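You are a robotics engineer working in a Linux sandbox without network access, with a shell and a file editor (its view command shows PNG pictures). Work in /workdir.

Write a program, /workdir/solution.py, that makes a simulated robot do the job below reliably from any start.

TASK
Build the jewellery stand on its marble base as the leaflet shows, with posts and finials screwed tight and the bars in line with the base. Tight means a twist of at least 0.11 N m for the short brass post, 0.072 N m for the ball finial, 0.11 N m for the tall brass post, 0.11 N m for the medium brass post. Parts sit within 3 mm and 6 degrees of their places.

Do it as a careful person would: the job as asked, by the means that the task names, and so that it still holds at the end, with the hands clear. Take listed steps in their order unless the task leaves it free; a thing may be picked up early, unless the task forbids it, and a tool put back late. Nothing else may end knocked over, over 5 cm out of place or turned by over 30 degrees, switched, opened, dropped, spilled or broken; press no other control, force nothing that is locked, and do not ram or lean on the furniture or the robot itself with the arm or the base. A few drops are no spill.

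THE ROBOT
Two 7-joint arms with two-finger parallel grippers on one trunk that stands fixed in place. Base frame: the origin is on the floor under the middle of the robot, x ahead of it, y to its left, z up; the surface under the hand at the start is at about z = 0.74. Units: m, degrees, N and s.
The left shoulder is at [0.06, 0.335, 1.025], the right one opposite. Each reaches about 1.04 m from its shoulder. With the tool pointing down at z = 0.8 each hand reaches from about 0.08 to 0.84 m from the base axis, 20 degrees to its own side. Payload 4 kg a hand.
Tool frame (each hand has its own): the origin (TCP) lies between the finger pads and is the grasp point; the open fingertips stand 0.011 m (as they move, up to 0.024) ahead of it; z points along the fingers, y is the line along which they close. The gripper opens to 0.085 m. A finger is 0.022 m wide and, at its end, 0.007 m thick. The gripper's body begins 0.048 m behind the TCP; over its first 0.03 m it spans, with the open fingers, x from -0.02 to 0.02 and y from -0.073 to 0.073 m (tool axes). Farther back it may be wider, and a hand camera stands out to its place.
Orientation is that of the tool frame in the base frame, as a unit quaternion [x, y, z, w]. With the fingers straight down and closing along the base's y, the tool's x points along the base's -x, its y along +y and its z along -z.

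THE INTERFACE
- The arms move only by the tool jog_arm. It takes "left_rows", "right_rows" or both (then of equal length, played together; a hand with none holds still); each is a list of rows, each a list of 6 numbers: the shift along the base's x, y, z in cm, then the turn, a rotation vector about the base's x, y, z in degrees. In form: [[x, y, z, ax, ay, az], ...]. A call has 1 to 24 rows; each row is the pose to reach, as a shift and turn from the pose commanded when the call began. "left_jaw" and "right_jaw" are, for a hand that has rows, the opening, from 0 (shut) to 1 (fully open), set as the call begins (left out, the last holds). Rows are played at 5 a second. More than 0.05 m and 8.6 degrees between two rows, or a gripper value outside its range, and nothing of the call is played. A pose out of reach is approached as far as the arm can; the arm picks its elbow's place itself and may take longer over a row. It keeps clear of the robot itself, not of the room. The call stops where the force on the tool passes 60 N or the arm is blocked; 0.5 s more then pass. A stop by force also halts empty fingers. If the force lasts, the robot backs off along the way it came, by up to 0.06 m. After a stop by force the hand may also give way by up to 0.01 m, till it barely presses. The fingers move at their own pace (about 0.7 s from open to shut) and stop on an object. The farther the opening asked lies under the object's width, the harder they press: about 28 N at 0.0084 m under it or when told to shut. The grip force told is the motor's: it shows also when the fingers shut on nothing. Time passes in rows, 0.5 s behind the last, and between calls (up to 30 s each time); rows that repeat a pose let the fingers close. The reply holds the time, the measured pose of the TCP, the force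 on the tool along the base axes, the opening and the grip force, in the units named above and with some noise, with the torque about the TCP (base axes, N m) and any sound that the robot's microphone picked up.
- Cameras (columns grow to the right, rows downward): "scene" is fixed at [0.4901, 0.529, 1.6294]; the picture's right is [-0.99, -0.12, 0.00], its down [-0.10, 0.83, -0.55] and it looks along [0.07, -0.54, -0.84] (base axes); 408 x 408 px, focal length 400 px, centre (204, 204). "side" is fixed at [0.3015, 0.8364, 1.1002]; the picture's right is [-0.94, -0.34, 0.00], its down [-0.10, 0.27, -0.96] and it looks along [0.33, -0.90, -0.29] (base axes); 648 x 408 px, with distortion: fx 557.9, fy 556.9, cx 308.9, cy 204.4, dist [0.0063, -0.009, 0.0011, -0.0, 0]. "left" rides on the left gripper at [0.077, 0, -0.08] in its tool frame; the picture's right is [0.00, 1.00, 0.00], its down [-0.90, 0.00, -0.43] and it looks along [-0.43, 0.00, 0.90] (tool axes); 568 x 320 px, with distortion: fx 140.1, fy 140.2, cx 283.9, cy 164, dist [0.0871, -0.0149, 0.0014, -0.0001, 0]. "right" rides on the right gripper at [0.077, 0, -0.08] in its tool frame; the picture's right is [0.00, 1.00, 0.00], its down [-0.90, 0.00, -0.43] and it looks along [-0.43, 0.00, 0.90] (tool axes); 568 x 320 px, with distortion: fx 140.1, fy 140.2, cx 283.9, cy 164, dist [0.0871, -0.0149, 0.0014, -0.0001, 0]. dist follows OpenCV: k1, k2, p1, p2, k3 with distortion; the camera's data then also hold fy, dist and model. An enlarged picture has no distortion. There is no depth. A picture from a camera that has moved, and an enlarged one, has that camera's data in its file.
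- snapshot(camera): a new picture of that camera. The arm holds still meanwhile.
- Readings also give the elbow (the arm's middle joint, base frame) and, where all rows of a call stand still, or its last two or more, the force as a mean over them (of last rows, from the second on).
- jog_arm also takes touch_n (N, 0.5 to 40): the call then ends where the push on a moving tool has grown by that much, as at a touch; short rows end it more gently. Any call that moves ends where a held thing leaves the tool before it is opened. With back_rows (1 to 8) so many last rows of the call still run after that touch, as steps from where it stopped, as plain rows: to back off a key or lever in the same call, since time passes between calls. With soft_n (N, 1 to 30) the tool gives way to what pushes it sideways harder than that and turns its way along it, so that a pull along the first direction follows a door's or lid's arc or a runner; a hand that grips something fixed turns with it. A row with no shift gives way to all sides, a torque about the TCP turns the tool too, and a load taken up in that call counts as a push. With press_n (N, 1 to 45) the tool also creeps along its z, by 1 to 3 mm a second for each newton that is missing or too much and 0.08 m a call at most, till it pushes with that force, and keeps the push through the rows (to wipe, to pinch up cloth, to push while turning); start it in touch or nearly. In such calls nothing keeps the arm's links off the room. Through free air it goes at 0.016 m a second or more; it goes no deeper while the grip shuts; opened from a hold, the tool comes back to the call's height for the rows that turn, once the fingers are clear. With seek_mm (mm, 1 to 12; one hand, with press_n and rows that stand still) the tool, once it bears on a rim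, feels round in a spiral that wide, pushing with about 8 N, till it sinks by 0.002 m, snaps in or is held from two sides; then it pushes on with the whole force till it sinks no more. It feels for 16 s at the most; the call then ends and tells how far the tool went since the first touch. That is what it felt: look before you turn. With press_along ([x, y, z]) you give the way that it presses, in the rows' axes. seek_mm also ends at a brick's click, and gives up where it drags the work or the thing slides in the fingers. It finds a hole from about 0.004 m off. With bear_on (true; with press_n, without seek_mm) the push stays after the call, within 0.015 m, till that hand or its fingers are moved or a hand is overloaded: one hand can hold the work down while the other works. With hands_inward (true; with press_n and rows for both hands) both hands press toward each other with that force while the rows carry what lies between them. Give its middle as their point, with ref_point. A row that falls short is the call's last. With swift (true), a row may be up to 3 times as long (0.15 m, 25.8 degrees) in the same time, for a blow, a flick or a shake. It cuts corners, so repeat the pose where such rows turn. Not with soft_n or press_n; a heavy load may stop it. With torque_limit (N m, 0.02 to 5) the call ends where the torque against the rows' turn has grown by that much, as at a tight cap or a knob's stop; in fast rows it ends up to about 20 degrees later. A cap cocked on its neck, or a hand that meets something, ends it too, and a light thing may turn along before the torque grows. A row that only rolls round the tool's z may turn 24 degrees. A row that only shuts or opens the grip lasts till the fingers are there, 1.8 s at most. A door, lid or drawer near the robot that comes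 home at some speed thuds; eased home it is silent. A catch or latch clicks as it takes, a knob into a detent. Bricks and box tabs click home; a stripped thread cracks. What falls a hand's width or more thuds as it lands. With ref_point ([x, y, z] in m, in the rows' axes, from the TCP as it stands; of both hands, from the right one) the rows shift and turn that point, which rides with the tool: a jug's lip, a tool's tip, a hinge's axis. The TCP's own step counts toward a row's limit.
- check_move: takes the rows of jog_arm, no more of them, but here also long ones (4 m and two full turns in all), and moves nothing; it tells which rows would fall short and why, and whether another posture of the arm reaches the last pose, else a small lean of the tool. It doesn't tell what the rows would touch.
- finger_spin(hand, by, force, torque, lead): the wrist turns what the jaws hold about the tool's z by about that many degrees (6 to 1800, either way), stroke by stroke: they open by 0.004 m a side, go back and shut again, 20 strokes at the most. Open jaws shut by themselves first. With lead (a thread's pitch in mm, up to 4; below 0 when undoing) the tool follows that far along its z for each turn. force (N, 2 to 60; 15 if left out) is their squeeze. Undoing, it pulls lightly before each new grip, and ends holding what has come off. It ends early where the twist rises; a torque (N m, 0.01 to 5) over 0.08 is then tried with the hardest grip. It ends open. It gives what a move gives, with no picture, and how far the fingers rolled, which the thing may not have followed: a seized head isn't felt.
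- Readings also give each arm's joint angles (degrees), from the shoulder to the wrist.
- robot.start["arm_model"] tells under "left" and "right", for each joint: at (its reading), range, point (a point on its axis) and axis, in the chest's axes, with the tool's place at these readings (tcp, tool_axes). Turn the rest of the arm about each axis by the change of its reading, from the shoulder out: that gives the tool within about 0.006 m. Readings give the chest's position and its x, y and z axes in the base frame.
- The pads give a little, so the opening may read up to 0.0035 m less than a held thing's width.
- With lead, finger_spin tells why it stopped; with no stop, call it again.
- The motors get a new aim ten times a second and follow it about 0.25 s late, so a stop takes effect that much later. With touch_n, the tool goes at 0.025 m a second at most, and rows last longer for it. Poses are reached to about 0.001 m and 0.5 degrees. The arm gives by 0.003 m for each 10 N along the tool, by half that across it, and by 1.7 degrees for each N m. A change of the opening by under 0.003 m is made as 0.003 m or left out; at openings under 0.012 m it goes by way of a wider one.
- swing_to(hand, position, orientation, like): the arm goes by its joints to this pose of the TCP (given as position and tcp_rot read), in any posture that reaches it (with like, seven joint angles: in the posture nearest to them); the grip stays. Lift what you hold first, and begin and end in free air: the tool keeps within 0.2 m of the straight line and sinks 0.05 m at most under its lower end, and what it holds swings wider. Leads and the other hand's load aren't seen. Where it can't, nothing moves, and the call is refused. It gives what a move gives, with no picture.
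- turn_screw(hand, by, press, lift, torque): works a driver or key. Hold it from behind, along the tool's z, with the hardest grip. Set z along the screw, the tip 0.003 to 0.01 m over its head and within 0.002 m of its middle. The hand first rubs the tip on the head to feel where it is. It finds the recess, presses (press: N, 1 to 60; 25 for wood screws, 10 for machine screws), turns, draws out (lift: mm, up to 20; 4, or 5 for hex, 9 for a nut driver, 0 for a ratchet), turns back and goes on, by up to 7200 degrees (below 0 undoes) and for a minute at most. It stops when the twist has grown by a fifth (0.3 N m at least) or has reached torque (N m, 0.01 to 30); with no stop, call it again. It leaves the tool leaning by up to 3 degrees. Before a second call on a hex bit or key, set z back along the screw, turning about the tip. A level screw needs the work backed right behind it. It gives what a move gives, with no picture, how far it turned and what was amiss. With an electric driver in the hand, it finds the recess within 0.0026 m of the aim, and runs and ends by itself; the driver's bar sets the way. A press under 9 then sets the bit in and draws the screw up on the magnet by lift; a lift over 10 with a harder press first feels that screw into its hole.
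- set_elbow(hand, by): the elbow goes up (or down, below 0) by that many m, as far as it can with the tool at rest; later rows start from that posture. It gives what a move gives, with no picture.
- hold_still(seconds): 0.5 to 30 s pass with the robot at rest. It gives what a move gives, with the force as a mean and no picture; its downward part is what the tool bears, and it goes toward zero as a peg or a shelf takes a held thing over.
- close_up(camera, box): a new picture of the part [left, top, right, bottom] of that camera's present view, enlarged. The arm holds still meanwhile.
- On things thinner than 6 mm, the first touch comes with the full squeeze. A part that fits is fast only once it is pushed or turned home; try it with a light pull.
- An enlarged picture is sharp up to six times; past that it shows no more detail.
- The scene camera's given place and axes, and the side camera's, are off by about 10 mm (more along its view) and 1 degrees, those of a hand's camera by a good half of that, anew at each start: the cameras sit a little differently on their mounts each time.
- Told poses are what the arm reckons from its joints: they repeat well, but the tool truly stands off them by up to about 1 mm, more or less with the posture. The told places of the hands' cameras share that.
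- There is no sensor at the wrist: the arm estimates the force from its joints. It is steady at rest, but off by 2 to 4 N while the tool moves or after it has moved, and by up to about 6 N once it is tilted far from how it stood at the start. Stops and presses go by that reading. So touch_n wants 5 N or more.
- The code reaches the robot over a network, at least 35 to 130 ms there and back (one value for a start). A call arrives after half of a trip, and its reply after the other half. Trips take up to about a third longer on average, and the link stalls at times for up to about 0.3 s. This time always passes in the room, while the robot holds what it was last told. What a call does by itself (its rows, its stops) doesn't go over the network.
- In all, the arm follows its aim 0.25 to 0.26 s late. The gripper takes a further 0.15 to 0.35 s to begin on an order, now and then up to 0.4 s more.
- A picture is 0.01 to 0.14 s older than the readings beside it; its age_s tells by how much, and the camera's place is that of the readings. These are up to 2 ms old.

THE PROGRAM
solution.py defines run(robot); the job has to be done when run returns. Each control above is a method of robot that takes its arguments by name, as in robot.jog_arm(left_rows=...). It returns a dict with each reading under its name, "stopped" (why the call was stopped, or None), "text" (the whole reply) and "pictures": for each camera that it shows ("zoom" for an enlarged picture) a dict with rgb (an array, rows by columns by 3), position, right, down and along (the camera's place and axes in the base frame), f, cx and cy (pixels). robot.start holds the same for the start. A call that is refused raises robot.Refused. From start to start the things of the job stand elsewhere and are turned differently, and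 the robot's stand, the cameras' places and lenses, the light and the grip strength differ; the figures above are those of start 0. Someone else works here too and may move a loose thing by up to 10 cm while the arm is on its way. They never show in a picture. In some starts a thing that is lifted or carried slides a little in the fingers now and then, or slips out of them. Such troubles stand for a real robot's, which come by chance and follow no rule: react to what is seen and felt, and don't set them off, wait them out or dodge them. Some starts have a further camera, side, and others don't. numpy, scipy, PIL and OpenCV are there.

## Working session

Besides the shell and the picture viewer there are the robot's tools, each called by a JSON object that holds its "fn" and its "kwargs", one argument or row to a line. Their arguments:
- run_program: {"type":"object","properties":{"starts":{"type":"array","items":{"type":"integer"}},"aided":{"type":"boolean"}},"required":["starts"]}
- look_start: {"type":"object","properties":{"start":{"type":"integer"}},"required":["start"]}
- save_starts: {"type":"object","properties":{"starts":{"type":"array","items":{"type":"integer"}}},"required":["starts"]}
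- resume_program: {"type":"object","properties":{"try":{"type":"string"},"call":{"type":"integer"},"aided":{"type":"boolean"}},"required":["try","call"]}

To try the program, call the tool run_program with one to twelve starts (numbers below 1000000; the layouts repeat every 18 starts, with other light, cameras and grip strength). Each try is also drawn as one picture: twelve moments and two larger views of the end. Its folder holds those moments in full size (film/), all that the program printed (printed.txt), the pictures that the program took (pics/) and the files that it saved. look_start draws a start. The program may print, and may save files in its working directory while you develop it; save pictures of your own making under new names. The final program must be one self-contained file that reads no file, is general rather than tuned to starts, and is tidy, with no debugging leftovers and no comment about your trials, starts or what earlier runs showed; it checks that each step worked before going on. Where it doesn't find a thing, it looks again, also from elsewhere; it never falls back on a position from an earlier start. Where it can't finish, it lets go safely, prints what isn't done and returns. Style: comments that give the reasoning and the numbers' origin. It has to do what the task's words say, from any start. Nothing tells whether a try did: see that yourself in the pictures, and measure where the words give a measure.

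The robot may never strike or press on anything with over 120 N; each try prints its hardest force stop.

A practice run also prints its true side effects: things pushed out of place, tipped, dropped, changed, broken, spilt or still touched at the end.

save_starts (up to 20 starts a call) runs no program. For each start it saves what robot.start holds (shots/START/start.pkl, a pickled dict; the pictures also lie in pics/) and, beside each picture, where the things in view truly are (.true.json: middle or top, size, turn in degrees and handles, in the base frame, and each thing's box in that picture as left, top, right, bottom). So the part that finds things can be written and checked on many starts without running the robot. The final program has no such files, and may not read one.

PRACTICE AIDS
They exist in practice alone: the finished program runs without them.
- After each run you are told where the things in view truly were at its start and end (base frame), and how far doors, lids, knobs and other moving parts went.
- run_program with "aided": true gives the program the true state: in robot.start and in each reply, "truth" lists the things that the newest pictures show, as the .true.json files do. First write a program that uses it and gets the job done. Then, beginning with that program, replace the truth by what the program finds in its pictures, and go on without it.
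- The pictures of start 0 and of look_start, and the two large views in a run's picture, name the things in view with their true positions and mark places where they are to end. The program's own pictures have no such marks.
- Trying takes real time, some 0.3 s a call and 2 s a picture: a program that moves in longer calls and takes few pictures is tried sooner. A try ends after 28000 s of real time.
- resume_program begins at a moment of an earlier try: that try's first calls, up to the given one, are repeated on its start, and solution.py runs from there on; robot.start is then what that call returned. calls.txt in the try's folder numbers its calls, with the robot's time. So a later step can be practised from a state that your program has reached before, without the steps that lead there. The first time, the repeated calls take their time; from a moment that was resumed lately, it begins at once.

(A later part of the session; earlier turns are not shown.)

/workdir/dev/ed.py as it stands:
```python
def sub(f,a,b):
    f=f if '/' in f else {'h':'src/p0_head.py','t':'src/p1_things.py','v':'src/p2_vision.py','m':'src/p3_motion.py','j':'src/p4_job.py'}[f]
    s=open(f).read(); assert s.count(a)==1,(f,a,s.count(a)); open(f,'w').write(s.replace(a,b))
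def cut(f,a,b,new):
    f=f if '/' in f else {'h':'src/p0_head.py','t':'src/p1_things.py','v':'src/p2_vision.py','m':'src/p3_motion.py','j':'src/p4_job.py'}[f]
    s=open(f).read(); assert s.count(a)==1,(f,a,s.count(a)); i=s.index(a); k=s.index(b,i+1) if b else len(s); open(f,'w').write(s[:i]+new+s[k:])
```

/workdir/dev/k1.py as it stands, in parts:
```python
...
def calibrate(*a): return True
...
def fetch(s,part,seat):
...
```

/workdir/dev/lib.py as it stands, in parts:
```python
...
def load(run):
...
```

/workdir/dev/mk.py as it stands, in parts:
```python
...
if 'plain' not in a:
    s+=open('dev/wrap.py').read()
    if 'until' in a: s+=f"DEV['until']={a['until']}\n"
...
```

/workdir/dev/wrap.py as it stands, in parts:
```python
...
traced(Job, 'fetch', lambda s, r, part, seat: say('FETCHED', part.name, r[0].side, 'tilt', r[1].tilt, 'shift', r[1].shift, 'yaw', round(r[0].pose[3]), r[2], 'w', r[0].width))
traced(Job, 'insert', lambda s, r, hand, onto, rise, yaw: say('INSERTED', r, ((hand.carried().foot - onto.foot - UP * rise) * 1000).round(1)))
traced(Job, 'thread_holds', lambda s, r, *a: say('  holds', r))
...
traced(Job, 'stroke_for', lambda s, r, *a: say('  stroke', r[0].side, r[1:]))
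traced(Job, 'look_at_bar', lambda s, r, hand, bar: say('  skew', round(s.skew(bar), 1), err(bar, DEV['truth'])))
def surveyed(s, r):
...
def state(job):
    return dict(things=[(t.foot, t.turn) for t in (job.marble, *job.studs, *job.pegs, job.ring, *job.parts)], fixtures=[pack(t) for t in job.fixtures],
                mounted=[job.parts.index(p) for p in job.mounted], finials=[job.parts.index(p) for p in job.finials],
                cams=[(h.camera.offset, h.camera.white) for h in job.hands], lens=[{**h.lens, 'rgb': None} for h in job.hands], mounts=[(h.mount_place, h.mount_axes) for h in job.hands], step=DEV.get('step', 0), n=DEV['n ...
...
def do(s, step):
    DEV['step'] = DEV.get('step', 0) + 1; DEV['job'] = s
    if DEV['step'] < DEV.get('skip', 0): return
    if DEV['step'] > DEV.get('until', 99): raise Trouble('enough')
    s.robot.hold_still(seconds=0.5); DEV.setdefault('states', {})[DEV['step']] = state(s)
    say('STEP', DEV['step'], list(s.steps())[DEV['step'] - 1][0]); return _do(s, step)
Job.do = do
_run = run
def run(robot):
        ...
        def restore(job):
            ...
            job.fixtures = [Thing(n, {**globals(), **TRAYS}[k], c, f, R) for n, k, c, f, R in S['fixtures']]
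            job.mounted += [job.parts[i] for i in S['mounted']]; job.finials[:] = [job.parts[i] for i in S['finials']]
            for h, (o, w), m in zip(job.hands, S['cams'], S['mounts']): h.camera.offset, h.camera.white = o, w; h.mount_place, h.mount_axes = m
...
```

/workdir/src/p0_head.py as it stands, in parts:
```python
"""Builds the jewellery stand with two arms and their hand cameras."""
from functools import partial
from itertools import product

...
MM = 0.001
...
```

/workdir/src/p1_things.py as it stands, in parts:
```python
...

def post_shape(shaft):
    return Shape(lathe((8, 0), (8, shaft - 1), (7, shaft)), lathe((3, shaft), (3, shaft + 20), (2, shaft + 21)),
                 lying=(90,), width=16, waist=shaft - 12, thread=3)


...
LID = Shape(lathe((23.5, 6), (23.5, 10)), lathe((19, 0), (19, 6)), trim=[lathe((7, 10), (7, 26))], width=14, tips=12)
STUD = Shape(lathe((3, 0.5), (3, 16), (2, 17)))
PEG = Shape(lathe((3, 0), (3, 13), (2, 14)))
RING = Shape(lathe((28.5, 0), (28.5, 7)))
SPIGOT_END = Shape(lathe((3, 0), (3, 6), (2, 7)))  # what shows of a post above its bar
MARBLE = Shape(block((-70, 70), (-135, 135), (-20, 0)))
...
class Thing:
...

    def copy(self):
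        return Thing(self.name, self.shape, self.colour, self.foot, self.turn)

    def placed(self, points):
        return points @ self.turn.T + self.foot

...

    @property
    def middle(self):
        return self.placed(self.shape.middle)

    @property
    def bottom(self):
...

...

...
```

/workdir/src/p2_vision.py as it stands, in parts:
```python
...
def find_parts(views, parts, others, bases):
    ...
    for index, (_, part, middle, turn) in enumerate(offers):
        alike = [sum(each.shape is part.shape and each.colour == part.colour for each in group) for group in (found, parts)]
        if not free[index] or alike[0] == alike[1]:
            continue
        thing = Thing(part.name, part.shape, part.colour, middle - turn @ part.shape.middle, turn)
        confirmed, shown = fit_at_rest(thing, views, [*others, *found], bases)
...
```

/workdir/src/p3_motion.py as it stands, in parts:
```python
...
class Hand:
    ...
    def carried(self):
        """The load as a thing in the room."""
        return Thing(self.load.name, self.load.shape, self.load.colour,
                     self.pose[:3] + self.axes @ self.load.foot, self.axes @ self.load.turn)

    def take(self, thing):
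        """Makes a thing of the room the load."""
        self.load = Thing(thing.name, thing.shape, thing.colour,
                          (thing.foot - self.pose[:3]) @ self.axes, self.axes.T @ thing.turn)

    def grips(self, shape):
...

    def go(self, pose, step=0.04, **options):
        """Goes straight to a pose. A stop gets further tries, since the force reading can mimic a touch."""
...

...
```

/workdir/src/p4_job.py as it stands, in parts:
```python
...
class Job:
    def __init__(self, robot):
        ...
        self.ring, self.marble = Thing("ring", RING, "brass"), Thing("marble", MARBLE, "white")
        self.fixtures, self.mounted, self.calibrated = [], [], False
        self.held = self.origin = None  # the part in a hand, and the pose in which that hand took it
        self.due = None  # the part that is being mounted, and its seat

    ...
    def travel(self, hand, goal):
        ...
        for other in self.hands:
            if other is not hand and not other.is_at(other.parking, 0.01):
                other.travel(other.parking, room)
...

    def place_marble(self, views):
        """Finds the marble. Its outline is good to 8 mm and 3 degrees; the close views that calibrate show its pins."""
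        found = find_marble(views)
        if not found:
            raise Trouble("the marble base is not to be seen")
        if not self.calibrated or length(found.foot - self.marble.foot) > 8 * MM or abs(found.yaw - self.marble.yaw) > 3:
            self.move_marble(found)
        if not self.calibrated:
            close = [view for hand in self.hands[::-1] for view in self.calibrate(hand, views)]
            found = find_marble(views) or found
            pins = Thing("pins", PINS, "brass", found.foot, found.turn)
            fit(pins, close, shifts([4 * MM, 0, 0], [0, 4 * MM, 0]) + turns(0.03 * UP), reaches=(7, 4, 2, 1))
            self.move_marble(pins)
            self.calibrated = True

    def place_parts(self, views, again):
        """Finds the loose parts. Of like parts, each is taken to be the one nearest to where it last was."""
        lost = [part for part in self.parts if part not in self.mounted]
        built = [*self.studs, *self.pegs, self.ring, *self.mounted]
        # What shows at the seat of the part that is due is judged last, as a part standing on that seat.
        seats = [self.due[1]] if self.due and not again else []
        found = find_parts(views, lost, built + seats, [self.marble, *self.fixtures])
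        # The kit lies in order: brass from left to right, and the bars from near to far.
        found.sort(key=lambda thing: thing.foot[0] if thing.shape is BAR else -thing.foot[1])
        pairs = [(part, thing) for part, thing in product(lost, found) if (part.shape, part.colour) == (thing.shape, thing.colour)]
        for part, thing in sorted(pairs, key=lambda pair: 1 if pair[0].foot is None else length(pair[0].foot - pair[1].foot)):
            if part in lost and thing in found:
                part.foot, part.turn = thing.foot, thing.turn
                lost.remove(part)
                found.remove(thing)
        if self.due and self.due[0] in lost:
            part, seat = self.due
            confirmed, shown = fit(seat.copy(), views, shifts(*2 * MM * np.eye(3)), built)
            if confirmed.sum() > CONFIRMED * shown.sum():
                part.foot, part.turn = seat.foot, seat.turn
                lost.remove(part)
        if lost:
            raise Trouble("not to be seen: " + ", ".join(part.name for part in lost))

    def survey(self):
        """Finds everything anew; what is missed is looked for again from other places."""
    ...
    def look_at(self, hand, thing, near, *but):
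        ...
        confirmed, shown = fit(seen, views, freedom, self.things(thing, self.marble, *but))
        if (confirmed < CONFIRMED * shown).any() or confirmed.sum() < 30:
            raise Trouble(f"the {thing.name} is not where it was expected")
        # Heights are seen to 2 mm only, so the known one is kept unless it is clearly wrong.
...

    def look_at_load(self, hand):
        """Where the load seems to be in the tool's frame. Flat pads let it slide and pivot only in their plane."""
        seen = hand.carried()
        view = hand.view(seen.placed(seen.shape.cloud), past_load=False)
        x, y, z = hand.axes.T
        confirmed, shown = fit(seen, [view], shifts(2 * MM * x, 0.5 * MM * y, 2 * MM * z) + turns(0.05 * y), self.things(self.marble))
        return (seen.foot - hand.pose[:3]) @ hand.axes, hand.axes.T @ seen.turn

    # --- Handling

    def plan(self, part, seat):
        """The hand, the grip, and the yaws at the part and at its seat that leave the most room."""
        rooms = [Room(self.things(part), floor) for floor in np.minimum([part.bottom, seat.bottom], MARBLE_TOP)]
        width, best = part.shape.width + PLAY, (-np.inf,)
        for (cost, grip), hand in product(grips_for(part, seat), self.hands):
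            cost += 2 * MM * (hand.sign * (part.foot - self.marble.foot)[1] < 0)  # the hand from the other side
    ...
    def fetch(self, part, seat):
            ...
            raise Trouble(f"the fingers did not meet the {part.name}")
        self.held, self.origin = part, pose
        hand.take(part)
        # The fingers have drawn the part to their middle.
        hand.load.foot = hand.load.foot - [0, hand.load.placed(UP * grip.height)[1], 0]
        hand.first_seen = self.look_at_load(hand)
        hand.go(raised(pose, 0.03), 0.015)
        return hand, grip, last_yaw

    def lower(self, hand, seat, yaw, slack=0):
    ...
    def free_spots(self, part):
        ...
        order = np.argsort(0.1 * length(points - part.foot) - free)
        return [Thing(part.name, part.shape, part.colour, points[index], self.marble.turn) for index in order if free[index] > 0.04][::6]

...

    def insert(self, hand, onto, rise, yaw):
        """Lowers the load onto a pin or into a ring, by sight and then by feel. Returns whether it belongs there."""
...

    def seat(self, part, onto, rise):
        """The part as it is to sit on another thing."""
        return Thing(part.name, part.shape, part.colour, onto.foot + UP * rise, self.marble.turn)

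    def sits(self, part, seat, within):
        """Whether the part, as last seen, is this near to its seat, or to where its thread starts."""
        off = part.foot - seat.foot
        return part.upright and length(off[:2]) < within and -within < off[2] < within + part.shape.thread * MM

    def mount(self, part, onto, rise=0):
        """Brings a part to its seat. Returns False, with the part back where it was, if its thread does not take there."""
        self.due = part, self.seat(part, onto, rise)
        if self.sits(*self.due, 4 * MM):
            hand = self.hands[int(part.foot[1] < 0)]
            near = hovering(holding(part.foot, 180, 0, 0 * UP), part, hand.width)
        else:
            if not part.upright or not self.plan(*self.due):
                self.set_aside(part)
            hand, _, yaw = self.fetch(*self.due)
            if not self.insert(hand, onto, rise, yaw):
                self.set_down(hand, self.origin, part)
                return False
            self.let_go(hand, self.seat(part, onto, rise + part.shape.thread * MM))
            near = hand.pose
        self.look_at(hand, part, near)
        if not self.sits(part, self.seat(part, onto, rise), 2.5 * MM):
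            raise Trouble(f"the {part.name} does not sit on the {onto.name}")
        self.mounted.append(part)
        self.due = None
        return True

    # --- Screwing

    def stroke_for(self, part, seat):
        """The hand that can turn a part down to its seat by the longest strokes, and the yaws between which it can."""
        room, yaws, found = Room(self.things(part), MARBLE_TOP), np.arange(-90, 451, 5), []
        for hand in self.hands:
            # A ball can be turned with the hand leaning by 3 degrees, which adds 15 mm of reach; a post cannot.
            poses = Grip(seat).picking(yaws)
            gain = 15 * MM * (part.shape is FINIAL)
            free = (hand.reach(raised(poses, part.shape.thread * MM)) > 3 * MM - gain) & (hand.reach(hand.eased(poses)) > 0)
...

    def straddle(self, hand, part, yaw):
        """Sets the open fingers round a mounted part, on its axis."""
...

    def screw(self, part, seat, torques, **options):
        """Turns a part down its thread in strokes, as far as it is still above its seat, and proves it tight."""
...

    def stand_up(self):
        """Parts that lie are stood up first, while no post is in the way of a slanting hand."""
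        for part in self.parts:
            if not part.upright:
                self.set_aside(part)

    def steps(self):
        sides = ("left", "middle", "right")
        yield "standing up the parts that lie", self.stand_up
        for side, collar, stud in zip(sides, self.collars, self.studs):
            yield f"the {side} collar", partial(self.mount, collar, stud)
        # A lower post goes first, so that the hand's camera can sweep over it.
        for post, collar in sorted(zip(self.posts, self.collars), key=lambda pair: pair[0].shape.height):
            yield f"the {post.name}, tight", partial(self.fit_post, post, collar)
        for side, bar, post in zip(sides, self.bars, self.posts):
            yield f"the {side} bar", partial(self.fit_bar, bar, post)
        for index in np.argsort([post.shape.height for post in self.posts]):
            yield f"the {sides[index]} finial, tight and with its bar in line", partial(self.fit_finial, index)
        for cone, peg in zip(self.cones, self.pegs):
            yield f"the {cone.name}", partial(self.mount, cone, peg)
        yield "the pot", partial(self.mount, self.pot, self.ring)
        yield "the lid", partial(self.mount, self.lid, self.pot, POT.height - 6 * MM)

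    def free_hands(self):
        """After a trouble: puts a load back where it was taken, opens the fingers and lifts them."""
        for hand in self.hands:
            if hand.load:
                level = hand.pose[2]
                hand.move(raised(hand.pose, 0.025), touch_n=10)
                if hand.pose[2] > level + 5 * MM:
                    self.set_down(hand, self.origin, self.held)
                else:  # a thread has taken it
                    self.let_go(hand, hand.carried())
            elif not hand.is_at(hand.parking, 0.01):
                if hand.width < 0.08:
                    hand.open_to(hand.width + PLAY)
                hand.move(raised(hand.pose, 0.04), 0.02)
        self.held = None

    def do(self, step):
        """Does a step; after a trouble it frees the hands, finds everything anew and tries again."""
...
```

```bash
cd /workdir && python dev/calls.py 023_start22 980-992 | cut -c1-250; python - <<'E'
import pickle,numpy as np
for run in ('023_start36','023_start22'):
  L=pickle.load(open(f'/workdir/runs/{run}/log.pkl','rb'))
  for n,(name,k,r,loads) in enumerate(L['calls'],1):
    for side in ('left','right'):
        if name=='jog_arm' and side+'_rows' in k and r[side+'_grip_width']<.023 and k[side+'_rows'][-1][5]<-60 and not any(loads or [1]): print(n,round(r[side+'_moment'][2],2),end='; ')
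  print()
E
grep -n -A9 "STEP 15" runs/023_start22/log.txt | cut -c1-170
```

```text
980 r (1, array([-0.1, -0.1, -4.1, -0.1, -0. , -0. ])) {} -> [ 705.  -260.8  773.2] [-89.9  11.8   0.1] F [-0.5 -1.   1.7] w 0.0357 0.1  j7 
981 r (1, array([0, 0, 0, 0, 0, 0])) {'jaw': 0.0} -> [ 705.1 -260.9  773.4] [-89.9  11.8   0.1] F [-0.4 -1.1  1.4] w 0.0255 28.5  j7 
982 close_up
983 r (3, array([-0.2, -0.2, 30.1,  0.1,  0. , -0. ])) {} -> [ 705.  -262.1  804. ] [-90.   12.2  -0.2] F [-0.8  0.3 -0.4] w 0.0255 28.5  j7 
984 r (3, array([ 0.3, -0.7, 83.8,  0.1,  0.1,  0. ])) {} -> [ 705.  -262.3  887.4] [-90.   12.2   0. ] F [-1.7  0.   1.3] w 0.0255 29.1  j7 
985 r (3, array([-105. ,    0.1,   -0. ,   -0. ,    0. ,    0. ])) {} -> [ 601.1 -262.1  888.2] [-90.   12.2   0. ] F [-0.6  0.4  0.7] w 0.0255 28.9  j7 
986 r (10, array([ -8.3, 245.5,  -0.2,  -0.4,   0.2, -75. ])) {} -> [591.9 -17.6 887. ] [-165.1   11.7   -0.1] F [-1.4 -0.1  0.8] w 0.0255 28.4  j7 
987 r (2, array([  0. ,   0.3, -44.9,  -0. ,  -0. ,   0. ])) {} -> [591.8 -16.5 842.5] [-165.    11.8   -0.1] F [-1.3 -0.3  0.2] w 0.0255 28.9  j7 
988 close_up
989 r (4, array([-33.7,  58.5,   0.1,  -0. ,   0. ,  30. ])) {} -> [558.7  41.5 842.3] [-135.4   11.8   -0.3] F [-1.2 -0.1  0.6] w 0.0255 28.6  j7 
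990 r (1, array([ -0.2,   0.1, -25. ,  -0.1,  -0.1,   0.1])) {} -> [558.4  41.7 818.1] [-135.3   11.8   -0.1] F [-0.9  0.3 -0.1] w 0.0255 29.5  j7 
991 close_up
992 r (1, array([-38.3,  -0.2,   0.5,   0.1,   0. ,  -0.2])) {} -> [519.8  41.6 818.3] [-135.3   11.8   -0.1] F [-0.7  0.5 -0.1] w 0.0255 28.9  j7 
196 0.12; 201 0.11; 206 -0.08; 211 0.08; 257 0.0; 262 0.12; 267 0.05; 272 0.15; 319 0.04; 324 0.16; 329 0.02; 334 0.23; 468 0.19; 473 0.0; 478 -0.08; 483 0.0; 488 0.12; 493 0.06; 498 -0.03; 503 -0.2; 508 0.01; 513 -0.17; 518 -0.02; 523 -0.03; 528 0.04; 533 0.01; 538 -0.08; 543 0.06; 548 0.04; 553 0.17; 629 0.0; 634 -0.2; 639 0.08; 644 -0.05; 649 0.06; 654 0.1; 659 0.09; 664 0.56; 767 0.14; 772 -0.05; 777 -0.05; 782 -0.03; 787 0.07; 792 0.11; 797 -0.07; 802 0.33; 
236 0.13; 241 -0.08; 246 0.17; 251 0.17; 311 -0.01; 316 0.17; 321 0.09; 326 0.24; 373 0.09; 378 0.0; 383 0.05; 388 0.22; 597 0.08; 602 0.23; 607 0.04; 612 0.2; 617 0.14; 622 0.19; 627 0.22; 632 0.18; 637 0.25; 642 0.14; 647 0.19; 652 0.22; 657 0.18; 662 0.26; 667 0.2; 672 0.06; 677 0.05; 682 0.4; 761 -0.02; 766 0.05; 771 0.06; 776 -0.03; 781 0.02; 786 0.05; 791 0.1; 796 0.11; 869 0.04; 874 0.2; 879 0.11; 884 -0.02; 889 0.15; 894 0.05; 899 0.16; 904 0.17; 
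192:[ 970 1640.4] STEP 15 the teal cone
193-[ 978 1650.9]   at teal cone z211 [0.99 1.  ] [200 183] moved [ 0.2  0.5 -0.6] err [ 0.6  1.  -0.6]
194-[ 982 1656.2]   at_load teal cone z212 [1.] [118] moved [ 0.4 -0.5 -1.6] err [ 0.5  0.5 -1.6]
195-[ 983 1657.5] FETCHED teal cone right tilt 12 shift 0.0 yaw 270 225 w 0.0255
196-[ 991 1668.1]   at peg z214 [0.98 1.  ] [57 68] moved [-0.7  0.2 -0.2] 
197-[ 995 1671.9]   at_load teal cone z215 [0.98] [101] moved [-1.7 -1.2  0.8] err [-0.1  0.2 -2.2] tilt 1
198-[ 997 1674.5] INSERTED True [ 0.5  0.9 -2.8]
199-[1003 1680.2]   at teal cone z217 [0.96 0.94] [200 185] moved [-0.2 -0.2 -0.9] err [ 0.4  0.5 -0.9]
200-[1004 1681.4] STEP 16 the cream cone
201-[1011 1691.3]   at cream cone z219 [0.9 1. ] [200 167] moved [-0.3  0.3 -0.7] err [ 0.2  0.8 -0.7]
```

```bash
cd /workdir && cat > dev/v12.py <<'E'
exec(open('dev/lib.py').read())
from collections import defaultdict
out=defaultdict(list)
for run in sys.argv[1:]:
    L=load(run); first=None
    for f in L['fits']:
        if f['who']!='look_at_load': continue
        r=next(c[2] for c in L['calls'][:f['n']][::-1] if 'left_position' in c[2])
        side=L['calls'][f['n']-1][1]['camera']; A=Rotation.from_quat(r[side+'_tcp_rot']).as_matrix()
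        b,a=unpack(f['before']),unpack(f['after'])
        d=(a.foot-b.foot)@A*1000; lateral=(a.foot-b.foot)*1000
        if L['calls'][f['n']-2][1].get(side+'_jaw')==0: first=d
        else:
            e=d-first; out[a.name.split()[-1]].append((e[0],e[2],f['r'][0][0]/f['r'][1][0]))
            if np.abs(e).max()>1.2: print(run,f['n'],a.name,e.round(1))
for k,v in out.items(): v=np.array(v); print(k,len(v),'mean',v.mean(0).round(2),'sd',v.std(0).round(2),'min share',v[:,2].min().round(2))
E
python dev/v12.py 023_start36 023_start22 023_start20 023_start31
```

```text
023_start36 360 bar [-0.8  0.1  1.3]
023_start36 957 pot [-0.5 -0.1  2. ]
023_start22 183 collar [ 1.  -0.3 -1.9]
023_start22 278 medium post [ 1.3 -0.5  1.2]
023_start22 352 tall post [-1.9 -0.  -0.3]
023_start22 474 bar [-0.1  0.1  1.7]
023_start22 577 finial [ 0.8  0.1 -1.5]
023_start22 995 teal cone [-0.8 -0.7 -2.7]
023_start22 1057 pot [-0.1  0.1  1.2]
023_start20 212 short post [1.  0.4 1.3]
023_start20 332 tall post [-1.6  0.5 -0. ]
023_start20 450 bar [-0.4 -0.2  1.3]
023_start31 237 medium post [-1.2  0.3  0.3]
023_start31 298 tall post [-1.4 -0.4 -0.3]
023_start31 393 bar [-0.1 -0.1  1.6]
023_start31 423 bar [-0.9 -0.5  1.3]
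collar 12 mean [ 0.35 -0.45  0.99] sd [0.47 0.57 0.02] min share 0.94
post 13 mean [-0.35  0.24  0.97] sd [0.97 0.51 0.05] min share 0.82
bar 12 mean [-0.32  0.93  0.96] sd [0.42 0.59 0.04] min share 0.88
finial 12 mean [0.27 0.06 0.89] sd [0.46 0.61 0.11] min share 0.63
cone 12 mean [-0.27 -0.19  0.96] sd [0.3  0.79 0.03] min share 0.88
pot 4 mean [-0.52  0.97  0.94] sd [0.29 0.83 0.02] min share 0.92
lid 4 mean [-0.38  0.33  0.99] sd [0.16 0.19 0.01] min share 0.98
```

```bash
cd /workdir && cp -r src tmp/src_v2 && python - <<'E'
exec(open('dev/ed.py').read())
sub('h',"from functools import partial\n","from contextlib import suppress\nfrom functools import partial\n")
sub('m','''    def take(self, thing):
        """Makes a thing of the room the load."""
        self.load = Thing(thing.name, thing.shape, thing.colour,
                          (thing.foot - self.pose[:3]) @ self.axes, self.axes.T @ thing.turn)
''','''    def as_load(self, thing):
        """A thing of the room in the tool's frame."""
        return thing.at((thing.foot - self.pose[:3]) @ self.axes, self.axes.T @ thing.turn)
''')
sub('m','''        return Thing(self.load.name, self.load.shape, self.load.colour,
                     self.pose[:3] + self.axes @ self.load.foot, self.axes @ self.load.turn)
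''','''        return self.load.at(self.pose[:3] + self.axes @ self.load.foot, self.axes @ self.load.turn)
''')
sub('t','''    def copy(self):
        return Thing(self.name, self.shape, self.colour, self.foot, self.turn)
''','''    def at(self, foot, turn):
        return Thing(self.name, self.shape, self.colour, foot, turn)

    def copy(self):
        return self.at(self.foot, self.turn)
''')
sub('v',"thing = Thing(part.name, part.shape, part.colour, middle - turn @ part.shape.middle, turn)","thing = part.at(middle - turn @ part.shape.middle, turn)")
sub('j','''        self.fixtures, self.mounted, self.calibrated = [], [], False
        self.held = self.origin = None  # the part in a hand, and the pose in which that hand took it
''','''        self.fixtures, self.mounted, self.tight, self.calibrated = [], [], set(), False
        self.held = self.origin = None  # the part in a hand, and the pose in which that hand took it
        self.sighted = None  # how that part last seemed to sit in the hand
''')
cut('j','    def place_marble(self, views):','    def survey(self):','''    def place_marble(self, views):
        """Finds the marble: the first time by its pins, in the close views that calibrate; later by its outline."""
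        found, freedom = find_marble(views), shifts([4 * MM, 0, 0], [0, 4 * MM, 0]) + turns(0.03 * UP)
        if not found:
            raise Trouble("the marble base is not to be seen")
        if self.calibrated:
            fit(found, views, freedom, self.fixtures, (7, 4, 2, 1))
            if length(found.foot - self.marble.foot) > 3 * MM or abs(found.yaw - self.marble.yaw) > 1.5:
                self.move_marble(found)
            return
        self.move_marble(found)
        close = [view for hand in self.hands[::-1] for view in self.calibrate(hand, views)]
        found = find_marble(views) or found
        pins = Thing("pins", PINS, "brass", found.foot, found.turn)
        confirmed, shown = fit(pins, close, freedom, reaches=(7, 4, 2, 1))
        if confirmed.sum() <= CONFIRMED * shown.sum():
            raise Trouble("the marble's pins are not where they were expected")
        self.move_marble(pins)
        self.calibrated = True

    def place_parts(self, views, again):
        """Finds the loose parts. Of like parts, each is taken to be the one nearest to where it last was."""
        lost = [part for part in self.parts if part not in self.mounted]
        built = [*self.studs, *self.pegs, self.ring, *self.mounted]
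        due, seat = self.due or (None, None)
        # What shows at the seat of the part that is due is judged last, as a part standing on that seat.
        seats = [seat] if seat and not again else []
        found = find_parts(views, lost, built + seats, [self.marble, *self.fixtures])
        # The kit lies in order: brass from left to right, and the bars from near to far.
        found.sort(key=lambda thing: thing.foot[0] if thing.shape is BAR else -thing.foot[1])
        pairs = [(part, thing) for part, thing in product(lost, found) if part.is_like(thing)]
        pairs.sort(key=lambda pair: 1 if pair[0].foot is None else length(pair[0].foot - pair[1].foot))
        for part, thing in pairs:
            if part in lost and thing in found:
                part.foot, part.turn = thing.foot, thing.turn
                lost.remove(part)
                found.remove(thing)
        if due in lost:
            confirmed, shown = fit(seat.copy(), views, shifts(*2 * MM * np.eye(3)), built)
            if confirmed.sum() > CONFIRMED * shown.sum():
                due.foot, due.turn = seat.foot, seat.turn
                lost.remove(due)
        # A part that was seen before and is not due yet may be hidden for now; it is looked at when its turn comes.
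        if any(not again or part is due or part.foot is None for part in lost):
            raise Trouble("not to be seen: " + ", ".join(part.name for part in lost))

''')
sub('t','''    def placed(self, points):''','''    def is_like(self, other):
        return self.shape is other.shape and self.colour == other.colour

    def placed(self, points):''')
sub('v',"alike = [sum(each.shape is part.shape and each.colour == part.colour for each in group) for group in (found, parts)]\n        if not free[index] or alike[0] == alike[1]:","if not free[index] or sum(map(part.is_like, found)) == sum(map(part.is_like, parts)):")
sub('j','''        if (confirmed < CONFIRMED * shown).any() or confirmed.sum() < 30:
''','''        if confirmed.sum() < max(CONFIRMED * shown.sum(), 30) or (confirmed < CONFIRMED / 2 * shown).any():
''')
cut('j','    def look_at_load(self, hand):','    # --- Handling','''    def look_at_load(self, hand):
        """The load as it seems to sit in the tool's frame. Flat pads let it slide and pivot only in their plane."""
        seen, (x, y, z) = hand.carried(), hand.axes.T
        view = hand.view(seen.placed(seen.shape.cloud), past_load=False)
        fit(seen, [view], shifts(2 * MM * x, 0.5 * MM * y, 2 * MM * z) + turns(0.05 * y), self.things(self.marble))
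        return hand.as_load(seen)

    def follow_load(self, hand, least):
        """Takes over a slide in the fingers of at least this much; one view tells a change better than a place."""
        before, now = self.sighted, self.look_at_load(hand)
        slid = (now.foot - before.foot) * [1, 0, 1]
        if length(slid) > least:
            hand.load, self.sighted = hand.load.at(hand.load.foot + slid, now.turn @ before.turn.T @ hand.load.turn), now

''')
sub('j','''        self.held, self.origin = part, pose
        hand.take(part)
''','''        self.held, self.origin, hand.load = part, pose, hand.as_load(part)
''')
sub('j',"        hand.first_seen = self.look_at_load(hand)\n","        self.sighted = self.look_at_load(hand)\n")
sub('j',"        return hand, grip, last_yaw\n","        return hand, grip, last_yaw\n")
sub('j',"return [Thing(part.name, part.shape, part.colour, points[index], self.marble.turn) for index in order if free[index] > 0.04][::6]","return [part.at(points[index], self.marble.turn) for index in order if free[index] > 0.04][::6]")
cut('j','    def insert(self, hand, onto, rise, yaw):','    def straddle(','''    def seat(self, part, onto, rise):
        """The part as it comes to rest on another thing, which is this far below it once any thread is turned home."""
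        return part.at(onto.foot + UP * (rise + part.shape.thread * MM), self.marble.turn)

    def insert(self, hand, onto, rise, yaw):
        """Lowers the load onto a pin or into a ring, by sight and then by feel. Returns whether it belongs there."""
        def short():
            return hand.carried().foot[2] - seat.foot[2]

        part, seat = self.held, self.seat(self.held, onto, rise)
        there = [thing for thing in self.things(self.marble) if length((thing.foot - seat.foot)[:2]) < 0.01]
        entry = max(thing.top for thing in there) - seat.foot[2]
        for attempt in range(4):
            self.look_at(hand, onto, raised(self.lower(hand, seat, yaw), entry + 0.015), *self.posts)
            seat = self.seat(part, onto, rise)
            self.travel(hand, raised(self.lower(hand, seat, yaw), entry + 0.015))
            self.follow_load(hand, 0.7 * MM if attempt else 2 * MM)
            pose = self.lower(hand, seat, yaw)
            hand.go(raised(pose, entry + 5 * MM), touch_n=TOUCH)
            for _ in range(2):  # the force reading can mimic a touch
                if not hand.move(raised(pose, -5 * MM), touch_n=TOUCH) or short() < 1.5 * MM:
                    break
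            # A part that is halfway down its pin is on it; a thread is known by its hold alone.
            if attempt and short() > (-2.5 * MM if part.shape.thread else entry / 2):
                hand.jog([[0] * 6] * 3, press_n=10, seek_mm=5, press_along=[0, 0, -1])
            too_deep = short() < -2.5 * MM
            if self.thread_holds(hand, yaw) if part.shape.thread else short() < entry / 2:
                return True
            hand.go(raised(hand.pose, entry + 0.015 - short()), 0.02)
            if too_deep:
                return False
        raise Trouble(f"the {part.name} does not go onto the {onto.name}")

    def sits(self, part, seat):
        """Whether the part, as last seen, is at its seat. Its pin leaves it 1.5 mm of play; the rest is for the eye."""
        return part.upright and length(part.foot - seat.foot) < 4 * MM

    def mount(self, part, onto, rise=0):
        """Brings a part to its seat. Returns False, with the part back where it was, if its thread does not take there."""
        if part in self.mounted:
            return True
        self.due = part, self.seat(part, onto, rise)
        if self.sits(*self.due):
            hand = self.hands[int(part.foot[1] < 0)]
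            near = hovering(holding(part.foot, 180, 0, 0 * UP), part, hand.width)
        else:
            if not part.upright or not self.plan(*self.due):
                self.set_aside(part)
            hand, _, yaw = self.fetch(*self.due)
            if not self.insert(hand, onto, rise, yaw):
                self.set_down(hand, self.origin, part)
                return False
            self.let_go(hand, self.seat(part, onto, rise))
            near = hand.pose
        self.look_at(hand, part, near)
        if not self.sits(part, self.seat(part, onto, rise)):
            raise Trouble(f"the {part.name} does not sit on the {onto.name}")
        self.mounted.append(part)
        self.due = None
        return True

    # --- Screwing

    def stroke_for(self, part, level):
        """The hand that can turn a part down to a level by the longest strokes, and the yaws between which it can."""
        room, yaws, found = Room(self.things(part), MARBLE_TOP), np.arange(-90, 451, 5), []
        poses = raised(Grip(part).picking(yaws), level - part.foot[2])
        # A ball can be turned with the hand leaning by 3 degrees, which adds 15 mm of reach; a post cannot.
        gain = 15 * MM * (part.shape is FINIAL)
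        for hand in self.hands:
            free = hand.reach(raised(poses, part.shape.thread * MM)) > 3 * MM - gain
            free &= hand.reach(hand.eased(poses)) > 0
            for lift in (0, 0.02, 0.045):
                free[free] = room.clearance(hand.eased(raised(poses, lift))[free], part.shape.width + PLAY) > 6 * MM
            for arc in ndimage.find_objects(ndimage.label(free)[0]):
                first, last = yaws[arc][[-1, 0]]
                found.append((first - last + 30 * (not hand.parked), hand, first, last))
        if not found or max(found, key=lambda arc: arc[0])[0] < 90:
            raise Trouble(f"no hand has room to turn the {part.name}")
        return max(found, key=lambda arc: arc[0])[1:]

''')
sub('m','''    def go(self, pose, step=0.04, **options):''','''    @property
    def parked(self):
        return self.is_at(self.parking, 0.01)

    def go(self, pose, step=0.04, **options):''')
cut('j','    def screw(self, part, seat, torques, **options):','    def stand_up(self):','''    def screw(self, part, level, torques, **options):
        """Turns a part down its thread in strokes, as far as it is still above a level, and proves it tight."""
        hand, first, last = self.stroke_for(part, level)
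        pose = self.straddle(hand, part, first)
        degrees = round(360 * (part.foot[2] - level) / MM)
        for _ in range(6):
            strokes = int(np.ceil(degrees / (first - last)))
            for _ in range(strokes):
                hand.open_to(0)
                if not hand.grips(part.shape):
                    raise Trouble(f"the fingers did not meet the {part.name}")
                sink = np.clip(part.foot[2] - level, 0, degrees / strokes / 360 * MM)
                hand.roll(-degrees / strokes, sink)
                pose, part.foot = raised(pose, -sink), part.foot - UP * sink
                hand.open_to(part.shape.width + PLAY)
                hand.roll(max(first - hand.pose[3] - 8, 1))  # the rest of the way back also centres the hand again
                hand.go(pose)
            if self.is_tight(hand, torques, **options):
                self.tight.add(part)
                return hand.go(hovering(pose, part, hand.width), 0.02)
            degrees = 120  # the pads have slipped
        raise Trouble(f"the {part.name} does not come tight")

    def look_at_bar(self, bar, finial):
        """Finds by how many degrees a mounted bar is out of line with the marble."""
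        hand, yaw, _ = self.stroke_for(finial, finial.foot[2])
        near, views, fits = hovering(Grip(finial).picking(yaw), finial, hand.width), [], []
        for pose in hand.lookouts(bar, near, Room(self.things())):
            self.travel(hand, pose)
            views.append(hand.view(bar.placed(lathe((55, 0), (55, 20)))))
        for yaw in range(-80, 90, 16):
            seen = bar.at(bar.foot, turned("z", self.marble.yaw + yaw))
            confirmed, shown = fit(seen, views, shifts(*MM * np.eye(3)) + turns(0.2 * UP), self.things(bar, self.marble))
            fits.append((confirmed.sum() / max(shown.sum(), 1), seen.turn))
        share, turn = max(fits, key=lambda each: each[0])
        if share < CONFIRMED:
            raise Trouble("the bar is not to be seen on its post")
        bar.turn = turn
        return wrapped(bar.yaw - self.marble.yaw, 180)

    def square(self, bar):
        """Pinches a bar beside its finial, so that the pads turn it in line with the marble."""
        width, room, aim, found = 0.07, Room(self.things(bar), MARBLE_TOP), bar.at(bar.foot, self.marble.turn), []
        for hand, side, tilt in product(self.hands, (-1, 1), (0, -8, 8, -16, 16)):
            grip = Grip(aim, tilt, side * 26 * MM)
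            poses = grip.picking(grip.yaws(aim))
            found += [(gap - 3 * MM * hand.parked - 0.2 * MM * abs(tilt), hand, pose)
                      for gap, pose in zip(room_for(hand, poses, room, width), poses) if gap > TIGHT]
        if not found:
            raise Trouble("no hand has room to turn the bar")
        _, hand, pose = max(found, key=lambda way: way[0])
        hand.open_to(width)
        self.travel(hand, raised(pose, 0.06))
        hand.go(pose, touch_n=TOUCH)
        hand.open_to(BAR.width - 2 * MM)
        hand.open_to(BAR.width + PLAY)
        bar.turn = aim.turn
        hand.go(raised(pose, 0.06), 0.02)

    # --- The leaflet's steps

    def fit_post(self, post, collar):
        if not self.mount(post, collar, COLLAR.height):
            raise Trouble(f"the thread of the {post.name} does not take")
        # 0.11 N m is asked for; on the smooth shaft the pads slip at about 0.15.
        self.screw(post, collar.top, (0.135, 0.118))

    def fit_bar(self, bar, post):
        self.mount(bar, post, post.shape.height - SPIGOT_END.height - BAR_HEIGHT)

    def fit_finial(self, index):
        post = self.posts[index]
        end = Thing("post's end", SPIGOT_END, "brass", post.foot + UP * (post.shape.height - SPIGOT_END.height))
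        # A finial whose thread does not take on this post is put back, and the next loose one is tried.
        loose = [place for place, finial in enumerate(self.finials) if finial not in self.mounted]
        for _ in self.finials:
            if self.mount(self.finials[index], end):
                return self.secure(index)
            for place, other in zip(loose, loose[1:]):
                self.finials[place], self.finials[other] = self.finials[other], self.finials[place]
        raise Trouble(f"no finial's thread takes on the {post.name}")

    def secure(self, index):
        """Tightening a finial drags its bar round, and turning the bar back loosens the finial: both till both hold."""
        post, bar, finial = self.posts[index], self.bars[index], self.finials[index]
        for _ in range(6):
            if finial not in self.tight:
                # 0.072 N m is asked for; on the ball the pads slip at about 0.2.
                self.screw(finial, post.top - SPIGOT_END.height, (0.15, 0.15, 0.1), force=60)
            if abs(self.look_at_bar(bar, finial)) < 3:  # half of what the task allows
                return
            self.tight.discard(finial)
            self.square(bar)
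        raise Trouble(f"the bar on the {post.name} does not stay in line")

''')
sub('j',"post.shape.height - SPIGOT_END.height - BAR_HEIGHT)","post.shape.height - SPIGOT)")
sub('t','''def post_shape(shaft):
    return Shape(lathe((8, 0), (8, shaft - 1), (7, shaft)), lathe((3, shaft), (3, shaft + 20), (2, shaft + 21)),
''','''def post_shape(shaft):
    """A shaft with a spigot on top, for the bar and the finial."""
    return Shape(lathe((8, 0), (8, shaft - 1), (7, shaft)), lathe((3, shaft), (3, shaft + 20), (2, shaft + 21)),
''')
sub('t','''SPIGOT_END = Shape(''','''SPIGOT = 21 * MM
SPIGOT_END = Shape(''')
cut('j','    def stand_up(self):','','''    def stand_up(self):
        """Parts that lie are stood up first, while no post is in the way of a slanting hand."""
        for part in self.parts:
            if not part.upright:
                self.set_aside(part)

    def steps(self):
        sides = ("left", "middle", "right")
        # A lower post goes first, so that the hand's camera can sweep over it.
        rising = np.argsort([post.shape.height for post in self.posts])
        yield "finding the parts and standing them up", self.stand_up
        for side, collar, stud in zip(sides, self.collars, self.studs):
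            yield f"the {side} collar", partial(self.mount, collar, stud)
        for index in rising:
            yield f"the {self.posts[index].name}, tight", partial(self.fit_post, self.posts[index], self.collars[index])
        for side, bar, post in zip(sides, self.bars, self.posts):
            yield f"the {side} bar", partial(self.fit_bar, bar, post)
        for index in rising:
            yield f"the {sides[index]} finial, tight and with its bar in line", partial(self.fit_finial, index)
        for cone, peg in zip(self.cones, self.pegs):
            yield f"the {cone.name}", partial(self.mount, cone, peg)
        yield "the pot", partial(self.mount, self.pot, self.ring)
        yield "the lid", partial(self.mount, self.lid, self.pot, POT.height - LID_PLUG)
        for index in (2, 1, 0):
            yield f"the last check of the {sides[index]} bar", partial(self.secure, index)
        yield "taking the hands away", self.park

    def park(self):
        for hand in sorted(self.hands, key=lambda hand: not hand.parked):
            self.travel(hand, hand.parking)

    def free_hands(self):
        """After a trouble: puts a load back where it was taken, opens the fingers and lifts them."""
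        for hand in self.hands:
            if hand.load:
                level = hand.pose[2]
                hand.move(raised(hand.pose, 0.025), touch_n=10)
                if hand.pose[2] > level + 5 * MM:
                    self.set_down(hand, self.origin, self.held)
                else:  # a thread has taken it
                    self.let_go(hand, hand.carried())
            elif not hand.parked:
                if hand.width < 0.08:
                    hand.open_to(hand.width + PLAY)
                hand.move(raised(hand.pose, 0.04), 0.02)
        self.held = None

    def do(self, step):
        """Does a step; after a trouble it frees the hands, finds everything anew and tries again."""
        for attempt in range(ATTEMPTS):
            try:
                if attempt:
                    self.free_hands()
                if attempt or not self.calibrated:
                    self.survey()
                step()
                return True
            except (Trouble, self.robot.Refused) as trouble:
                print(f"Trouble: {trouble}.")
        return False


def run(robot):
    job = Job(robot)
    steps = list(job.steps())
    while steps and job.do(steps[0][1]):
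        steps.pop(0)
    if not steps:
        print("The stand is built.")
        return
    print("Not done: " + "; ".join(name for name, _ in steps) + ".")
    for leave in (job.free_hands, job.park):
        with suppress(Trouble, robot.Refused):
            leave()
''')
sub('j',"if other is not hand and not other.is_at(other.parking, 0.01):","if other is not hand and not other.parked:")
sub('t',"STUD = Shape(","LID_PLUG = 6 * MM\nSTUD = Shape(")
# wrapper
w='dev/wrap.py'
sub(w,"((hand.carried().foot - onto.foot - UP * rise) * 1000)","((hand.carried().foot - s.seat(s.held, onto, rise).foot) * 1000)")
sub(w,"lambda s, r, hand, bar: say('  skew', round(s.skew(bar), 1), err(bar, DEV['truth'])))","lambda s, r, bar, finial: say('  skew', round(r, 1), err(bar, DEV['truth'])))")
sub(w,"    if DEV['step'] < DEV.get('skip', 0): return\n    if DEV['step'] > DEV.get('until', 99): raise Trouble('enough')\n","    if DEV['step'] < DEV.get('skip', 0):\n        if not s.calibrated: s.survey()\n        return True\n    if DEV['step'] > DEV.get('until', 99): return False\n")
sub(w,"mounted=[job.parts.index(p) for p in job.mounted],","mounted=[job.parts.index(p) for p in job.mounted], tight=[job.parts.index(p) for p in job.tight],")
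sub(w,"            job.mounted += [job.parts[i] for i in S['mounted']];","            job.tight |= {job.parts[i] for i in S.get('tight', [])}\n            job.mounted += [job.parts[i] for i in S['mounted']];")
E
cat dev/k1.py | head -70
```

```text
# kinematic stand-in: tests planning on all layouts
import sys,glob,pickle,time,json
for f in sorted(glob.glob('src/p*.py')): exec(compile(open(f).read(),f,'exec'))
np.set_printoptions(precision=3,suppress=True,linewidth=200)
class Fake:
    class Refused(Exception): pass
    def __init__(s,n):
        s.start=pickle.load(open(f'shots/{n}/start.pkl','rb')); s.r={k:v for k,v in s.start.items() if k!='pictures'}; s.t=0; s.calls=0; s.pics=0; s.clamp=None
    def jog_arm(s,**k):
        h=s.job.hands[0 if 'left_rows' in k else 1]; sd=h.side; rows=np.array(k[sd+'_rows']); assert len(rows)<=24
        row=rows[-1]; p=h.pose[:3]+row[:3]/100; R=Rotation.from_rotvec(row[3:],degrees=True).as_matrix()@h.axes; s.r['stopped']=None
        s.t+=len(rows)*.2+.65; s.calls+=1
        if 'touch_n' in k:
            s.t+=max(0,length(row[:3])/2.5-len(rows)*.2)
            if h.load and row[2]<0 and s.clamp is not None:
                z=(p+R@h.load.foot)[2]
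                if z<s.clamp: p[2]+=s.clamp-z; s.r['stopped']='touch'
            if h.load and 0<row[2]<.5: p=h.pose[:3]; s.r['stopped']='touch'
        yaw=h.pose[3]+ (row[5] if abs(row[5])>170 else wrapped(Rotation.from_matrix(R@DOWN).as_euler('ZYX',degrees=True)[0]-h.pose[3]))
        s.r[sd+'_position']=p; s.r[sd+'_tcp_rot']=Rotation.from_matrix(R).as_quat(); s.r[sd+'_joint angles']=[0]*6+[h.sign*(azimuth(p-h.shoulder)+180-yaw)]
        if sd+'_jaw' in k:
            w=k[sd+'_jaw']*.085; s.t+=.8
            if w==0: c=p+R[:,2]*.012; w=min(s.job.parts,key=lambda t:t.gap(c)).shape.width
            s.r[sd+'_grip_width']=w
        return s.r
    def finger_spin(s,**k): s.t+=11; return {**s.r,'stopped':'torque asked'}
    def close_up(s,camera,box):
        s.pics+=1; assert 0<=box[0]<box[2]<=568 and 0<=box[1]<box[3]<=320,box
        return dict(pictures=dict(zoom=s.start['pictures'][camera]))
def layout(job,n):
    T={}
    for f in glob.glob(f'shots/{n}/pics/*.true.json'):
        for t in json.load(open(f))['things']: T[tuple(t['centre'])]=t
    T=list(T.values()); get=lambda w:[t for t in T if w in t['name']]
    bars=sorted(get('walnut'),key=lambda t:t['centre'][0]); d=np.round((np.median([b['centre'] for b in bars],0)-[.555,-.27,.761])/.05)*.05
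    job.move_marble(Thing('m',MARBLE,'white',np.array([.573,.01,.76])+d)); job.calibrated=True
    def put(p,t): p.foot=np.array([*t['centre'][:2],t['foot_top_z'][0]])
    C=sorted(get('collar'),key=lambda t:-t['centre'][1]); c=np.array([t['centre'] for t in C]); ty=azimuth(c[0]-c[-1])-90; R=turned('z',ty); mid=c.mean(0)*[1,1,0]+[0,0,.745]
    for i in range(3): job.collars[i].foot=mid+R@[0,.06-.06*i,0]; job.finials[i].foot=mid+R@[.08,.06-.06*i,0]
    for p in job.posts: put(p,get(p.name.split()[0])[0])
    for p,t in zip(job.bars,bars): put(p,t); p.turn=turned('z',t['yaw']+90)
    for p,t in zip(job.cones,sorted(get('cone'),key=lambda t:t['centre'][1])):
        put(p,t)
        if abs(t['tilt'])>30: p.turn=turned('ZY',[float(sys.argv[2]) if len(sys.argv)>2 else {2:100,7:135}[n],104.4]); p.foot=np.array(t['centre'])-p.turn@CONE.middle; p.foot[2]+=TABLE-p.bottom
    put(job.lid,get('lid')[0]); put(job.pot,[t for t in get('pot') if 'lid' not in t['name']][0])
    job.fixtures=[Thing('tray',TRAYS['blue'],'blue',mid*[1,1,0]+R@[.08,0,.74],R),Thing('tray',TRAYS['dark'],'dark',np.array([.62,-.27,.74])+d),Thing('leaflet',LEAFLET,'white',np.array([(.785 if n in (2,7) else .765)+d[0],.01+d[1],.74]))]
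    return [p.name for p in job.parts if p.foot is None],d
def fit(thing,views,*a,**k): return np.array([50]*len(views)),np.array([50]*len(views))
def calibrate(*a): return True
_ins=Job.insert
def ins(s,hand,onto,rise,yaw):
    s.robot.clamp=onto.foot[2]+rise+s.held.shape.thread*MM; r=_ins(s,hand,onto,rise,yaw); s.robot.clamp=None; return r
Job.insert=ins
_plan=Job.fetch
def fetch(s,part,seat):
    r=_plan(s,part,seat); h,g,y=r; room=Room(s.things(),.76)
    OUT.append(f"{part.name[:3]}:{h.side[0]}{g.tilt}"+(f"s{g.shift*1000:.0f}" if g.shift else '')+(f">{g.last_tilt:.0f}" if g.last_tilt!=g.tilt else '')+''); return r
Job.fetch=fetch
_sf=Job.stroke_for
def sf(s,p,q): r=_sf(s,p,q); OUT.append(f"[{r[0].side[0]}{r[1]-r[2]}]"); return r
Job.stroke_for=sf
Job.look_at_bar=lambda s,h,b: setattr(b,'turn',turned('z',0 if getattr(b,'q',0) else -18)) or setattr(b,'q',1)
for n in eval(sys.argv[1]):
    OUT=[]; rob=Fake(n); job=rob.job=Job(rob); t=time.time()
    try:
        job.overview(False); print(n,layout(job,n))
        for h in job.hands[::-1]: job.calibrate(h,[])
        for name,step in job.steps():
            step()
        job.park()
```

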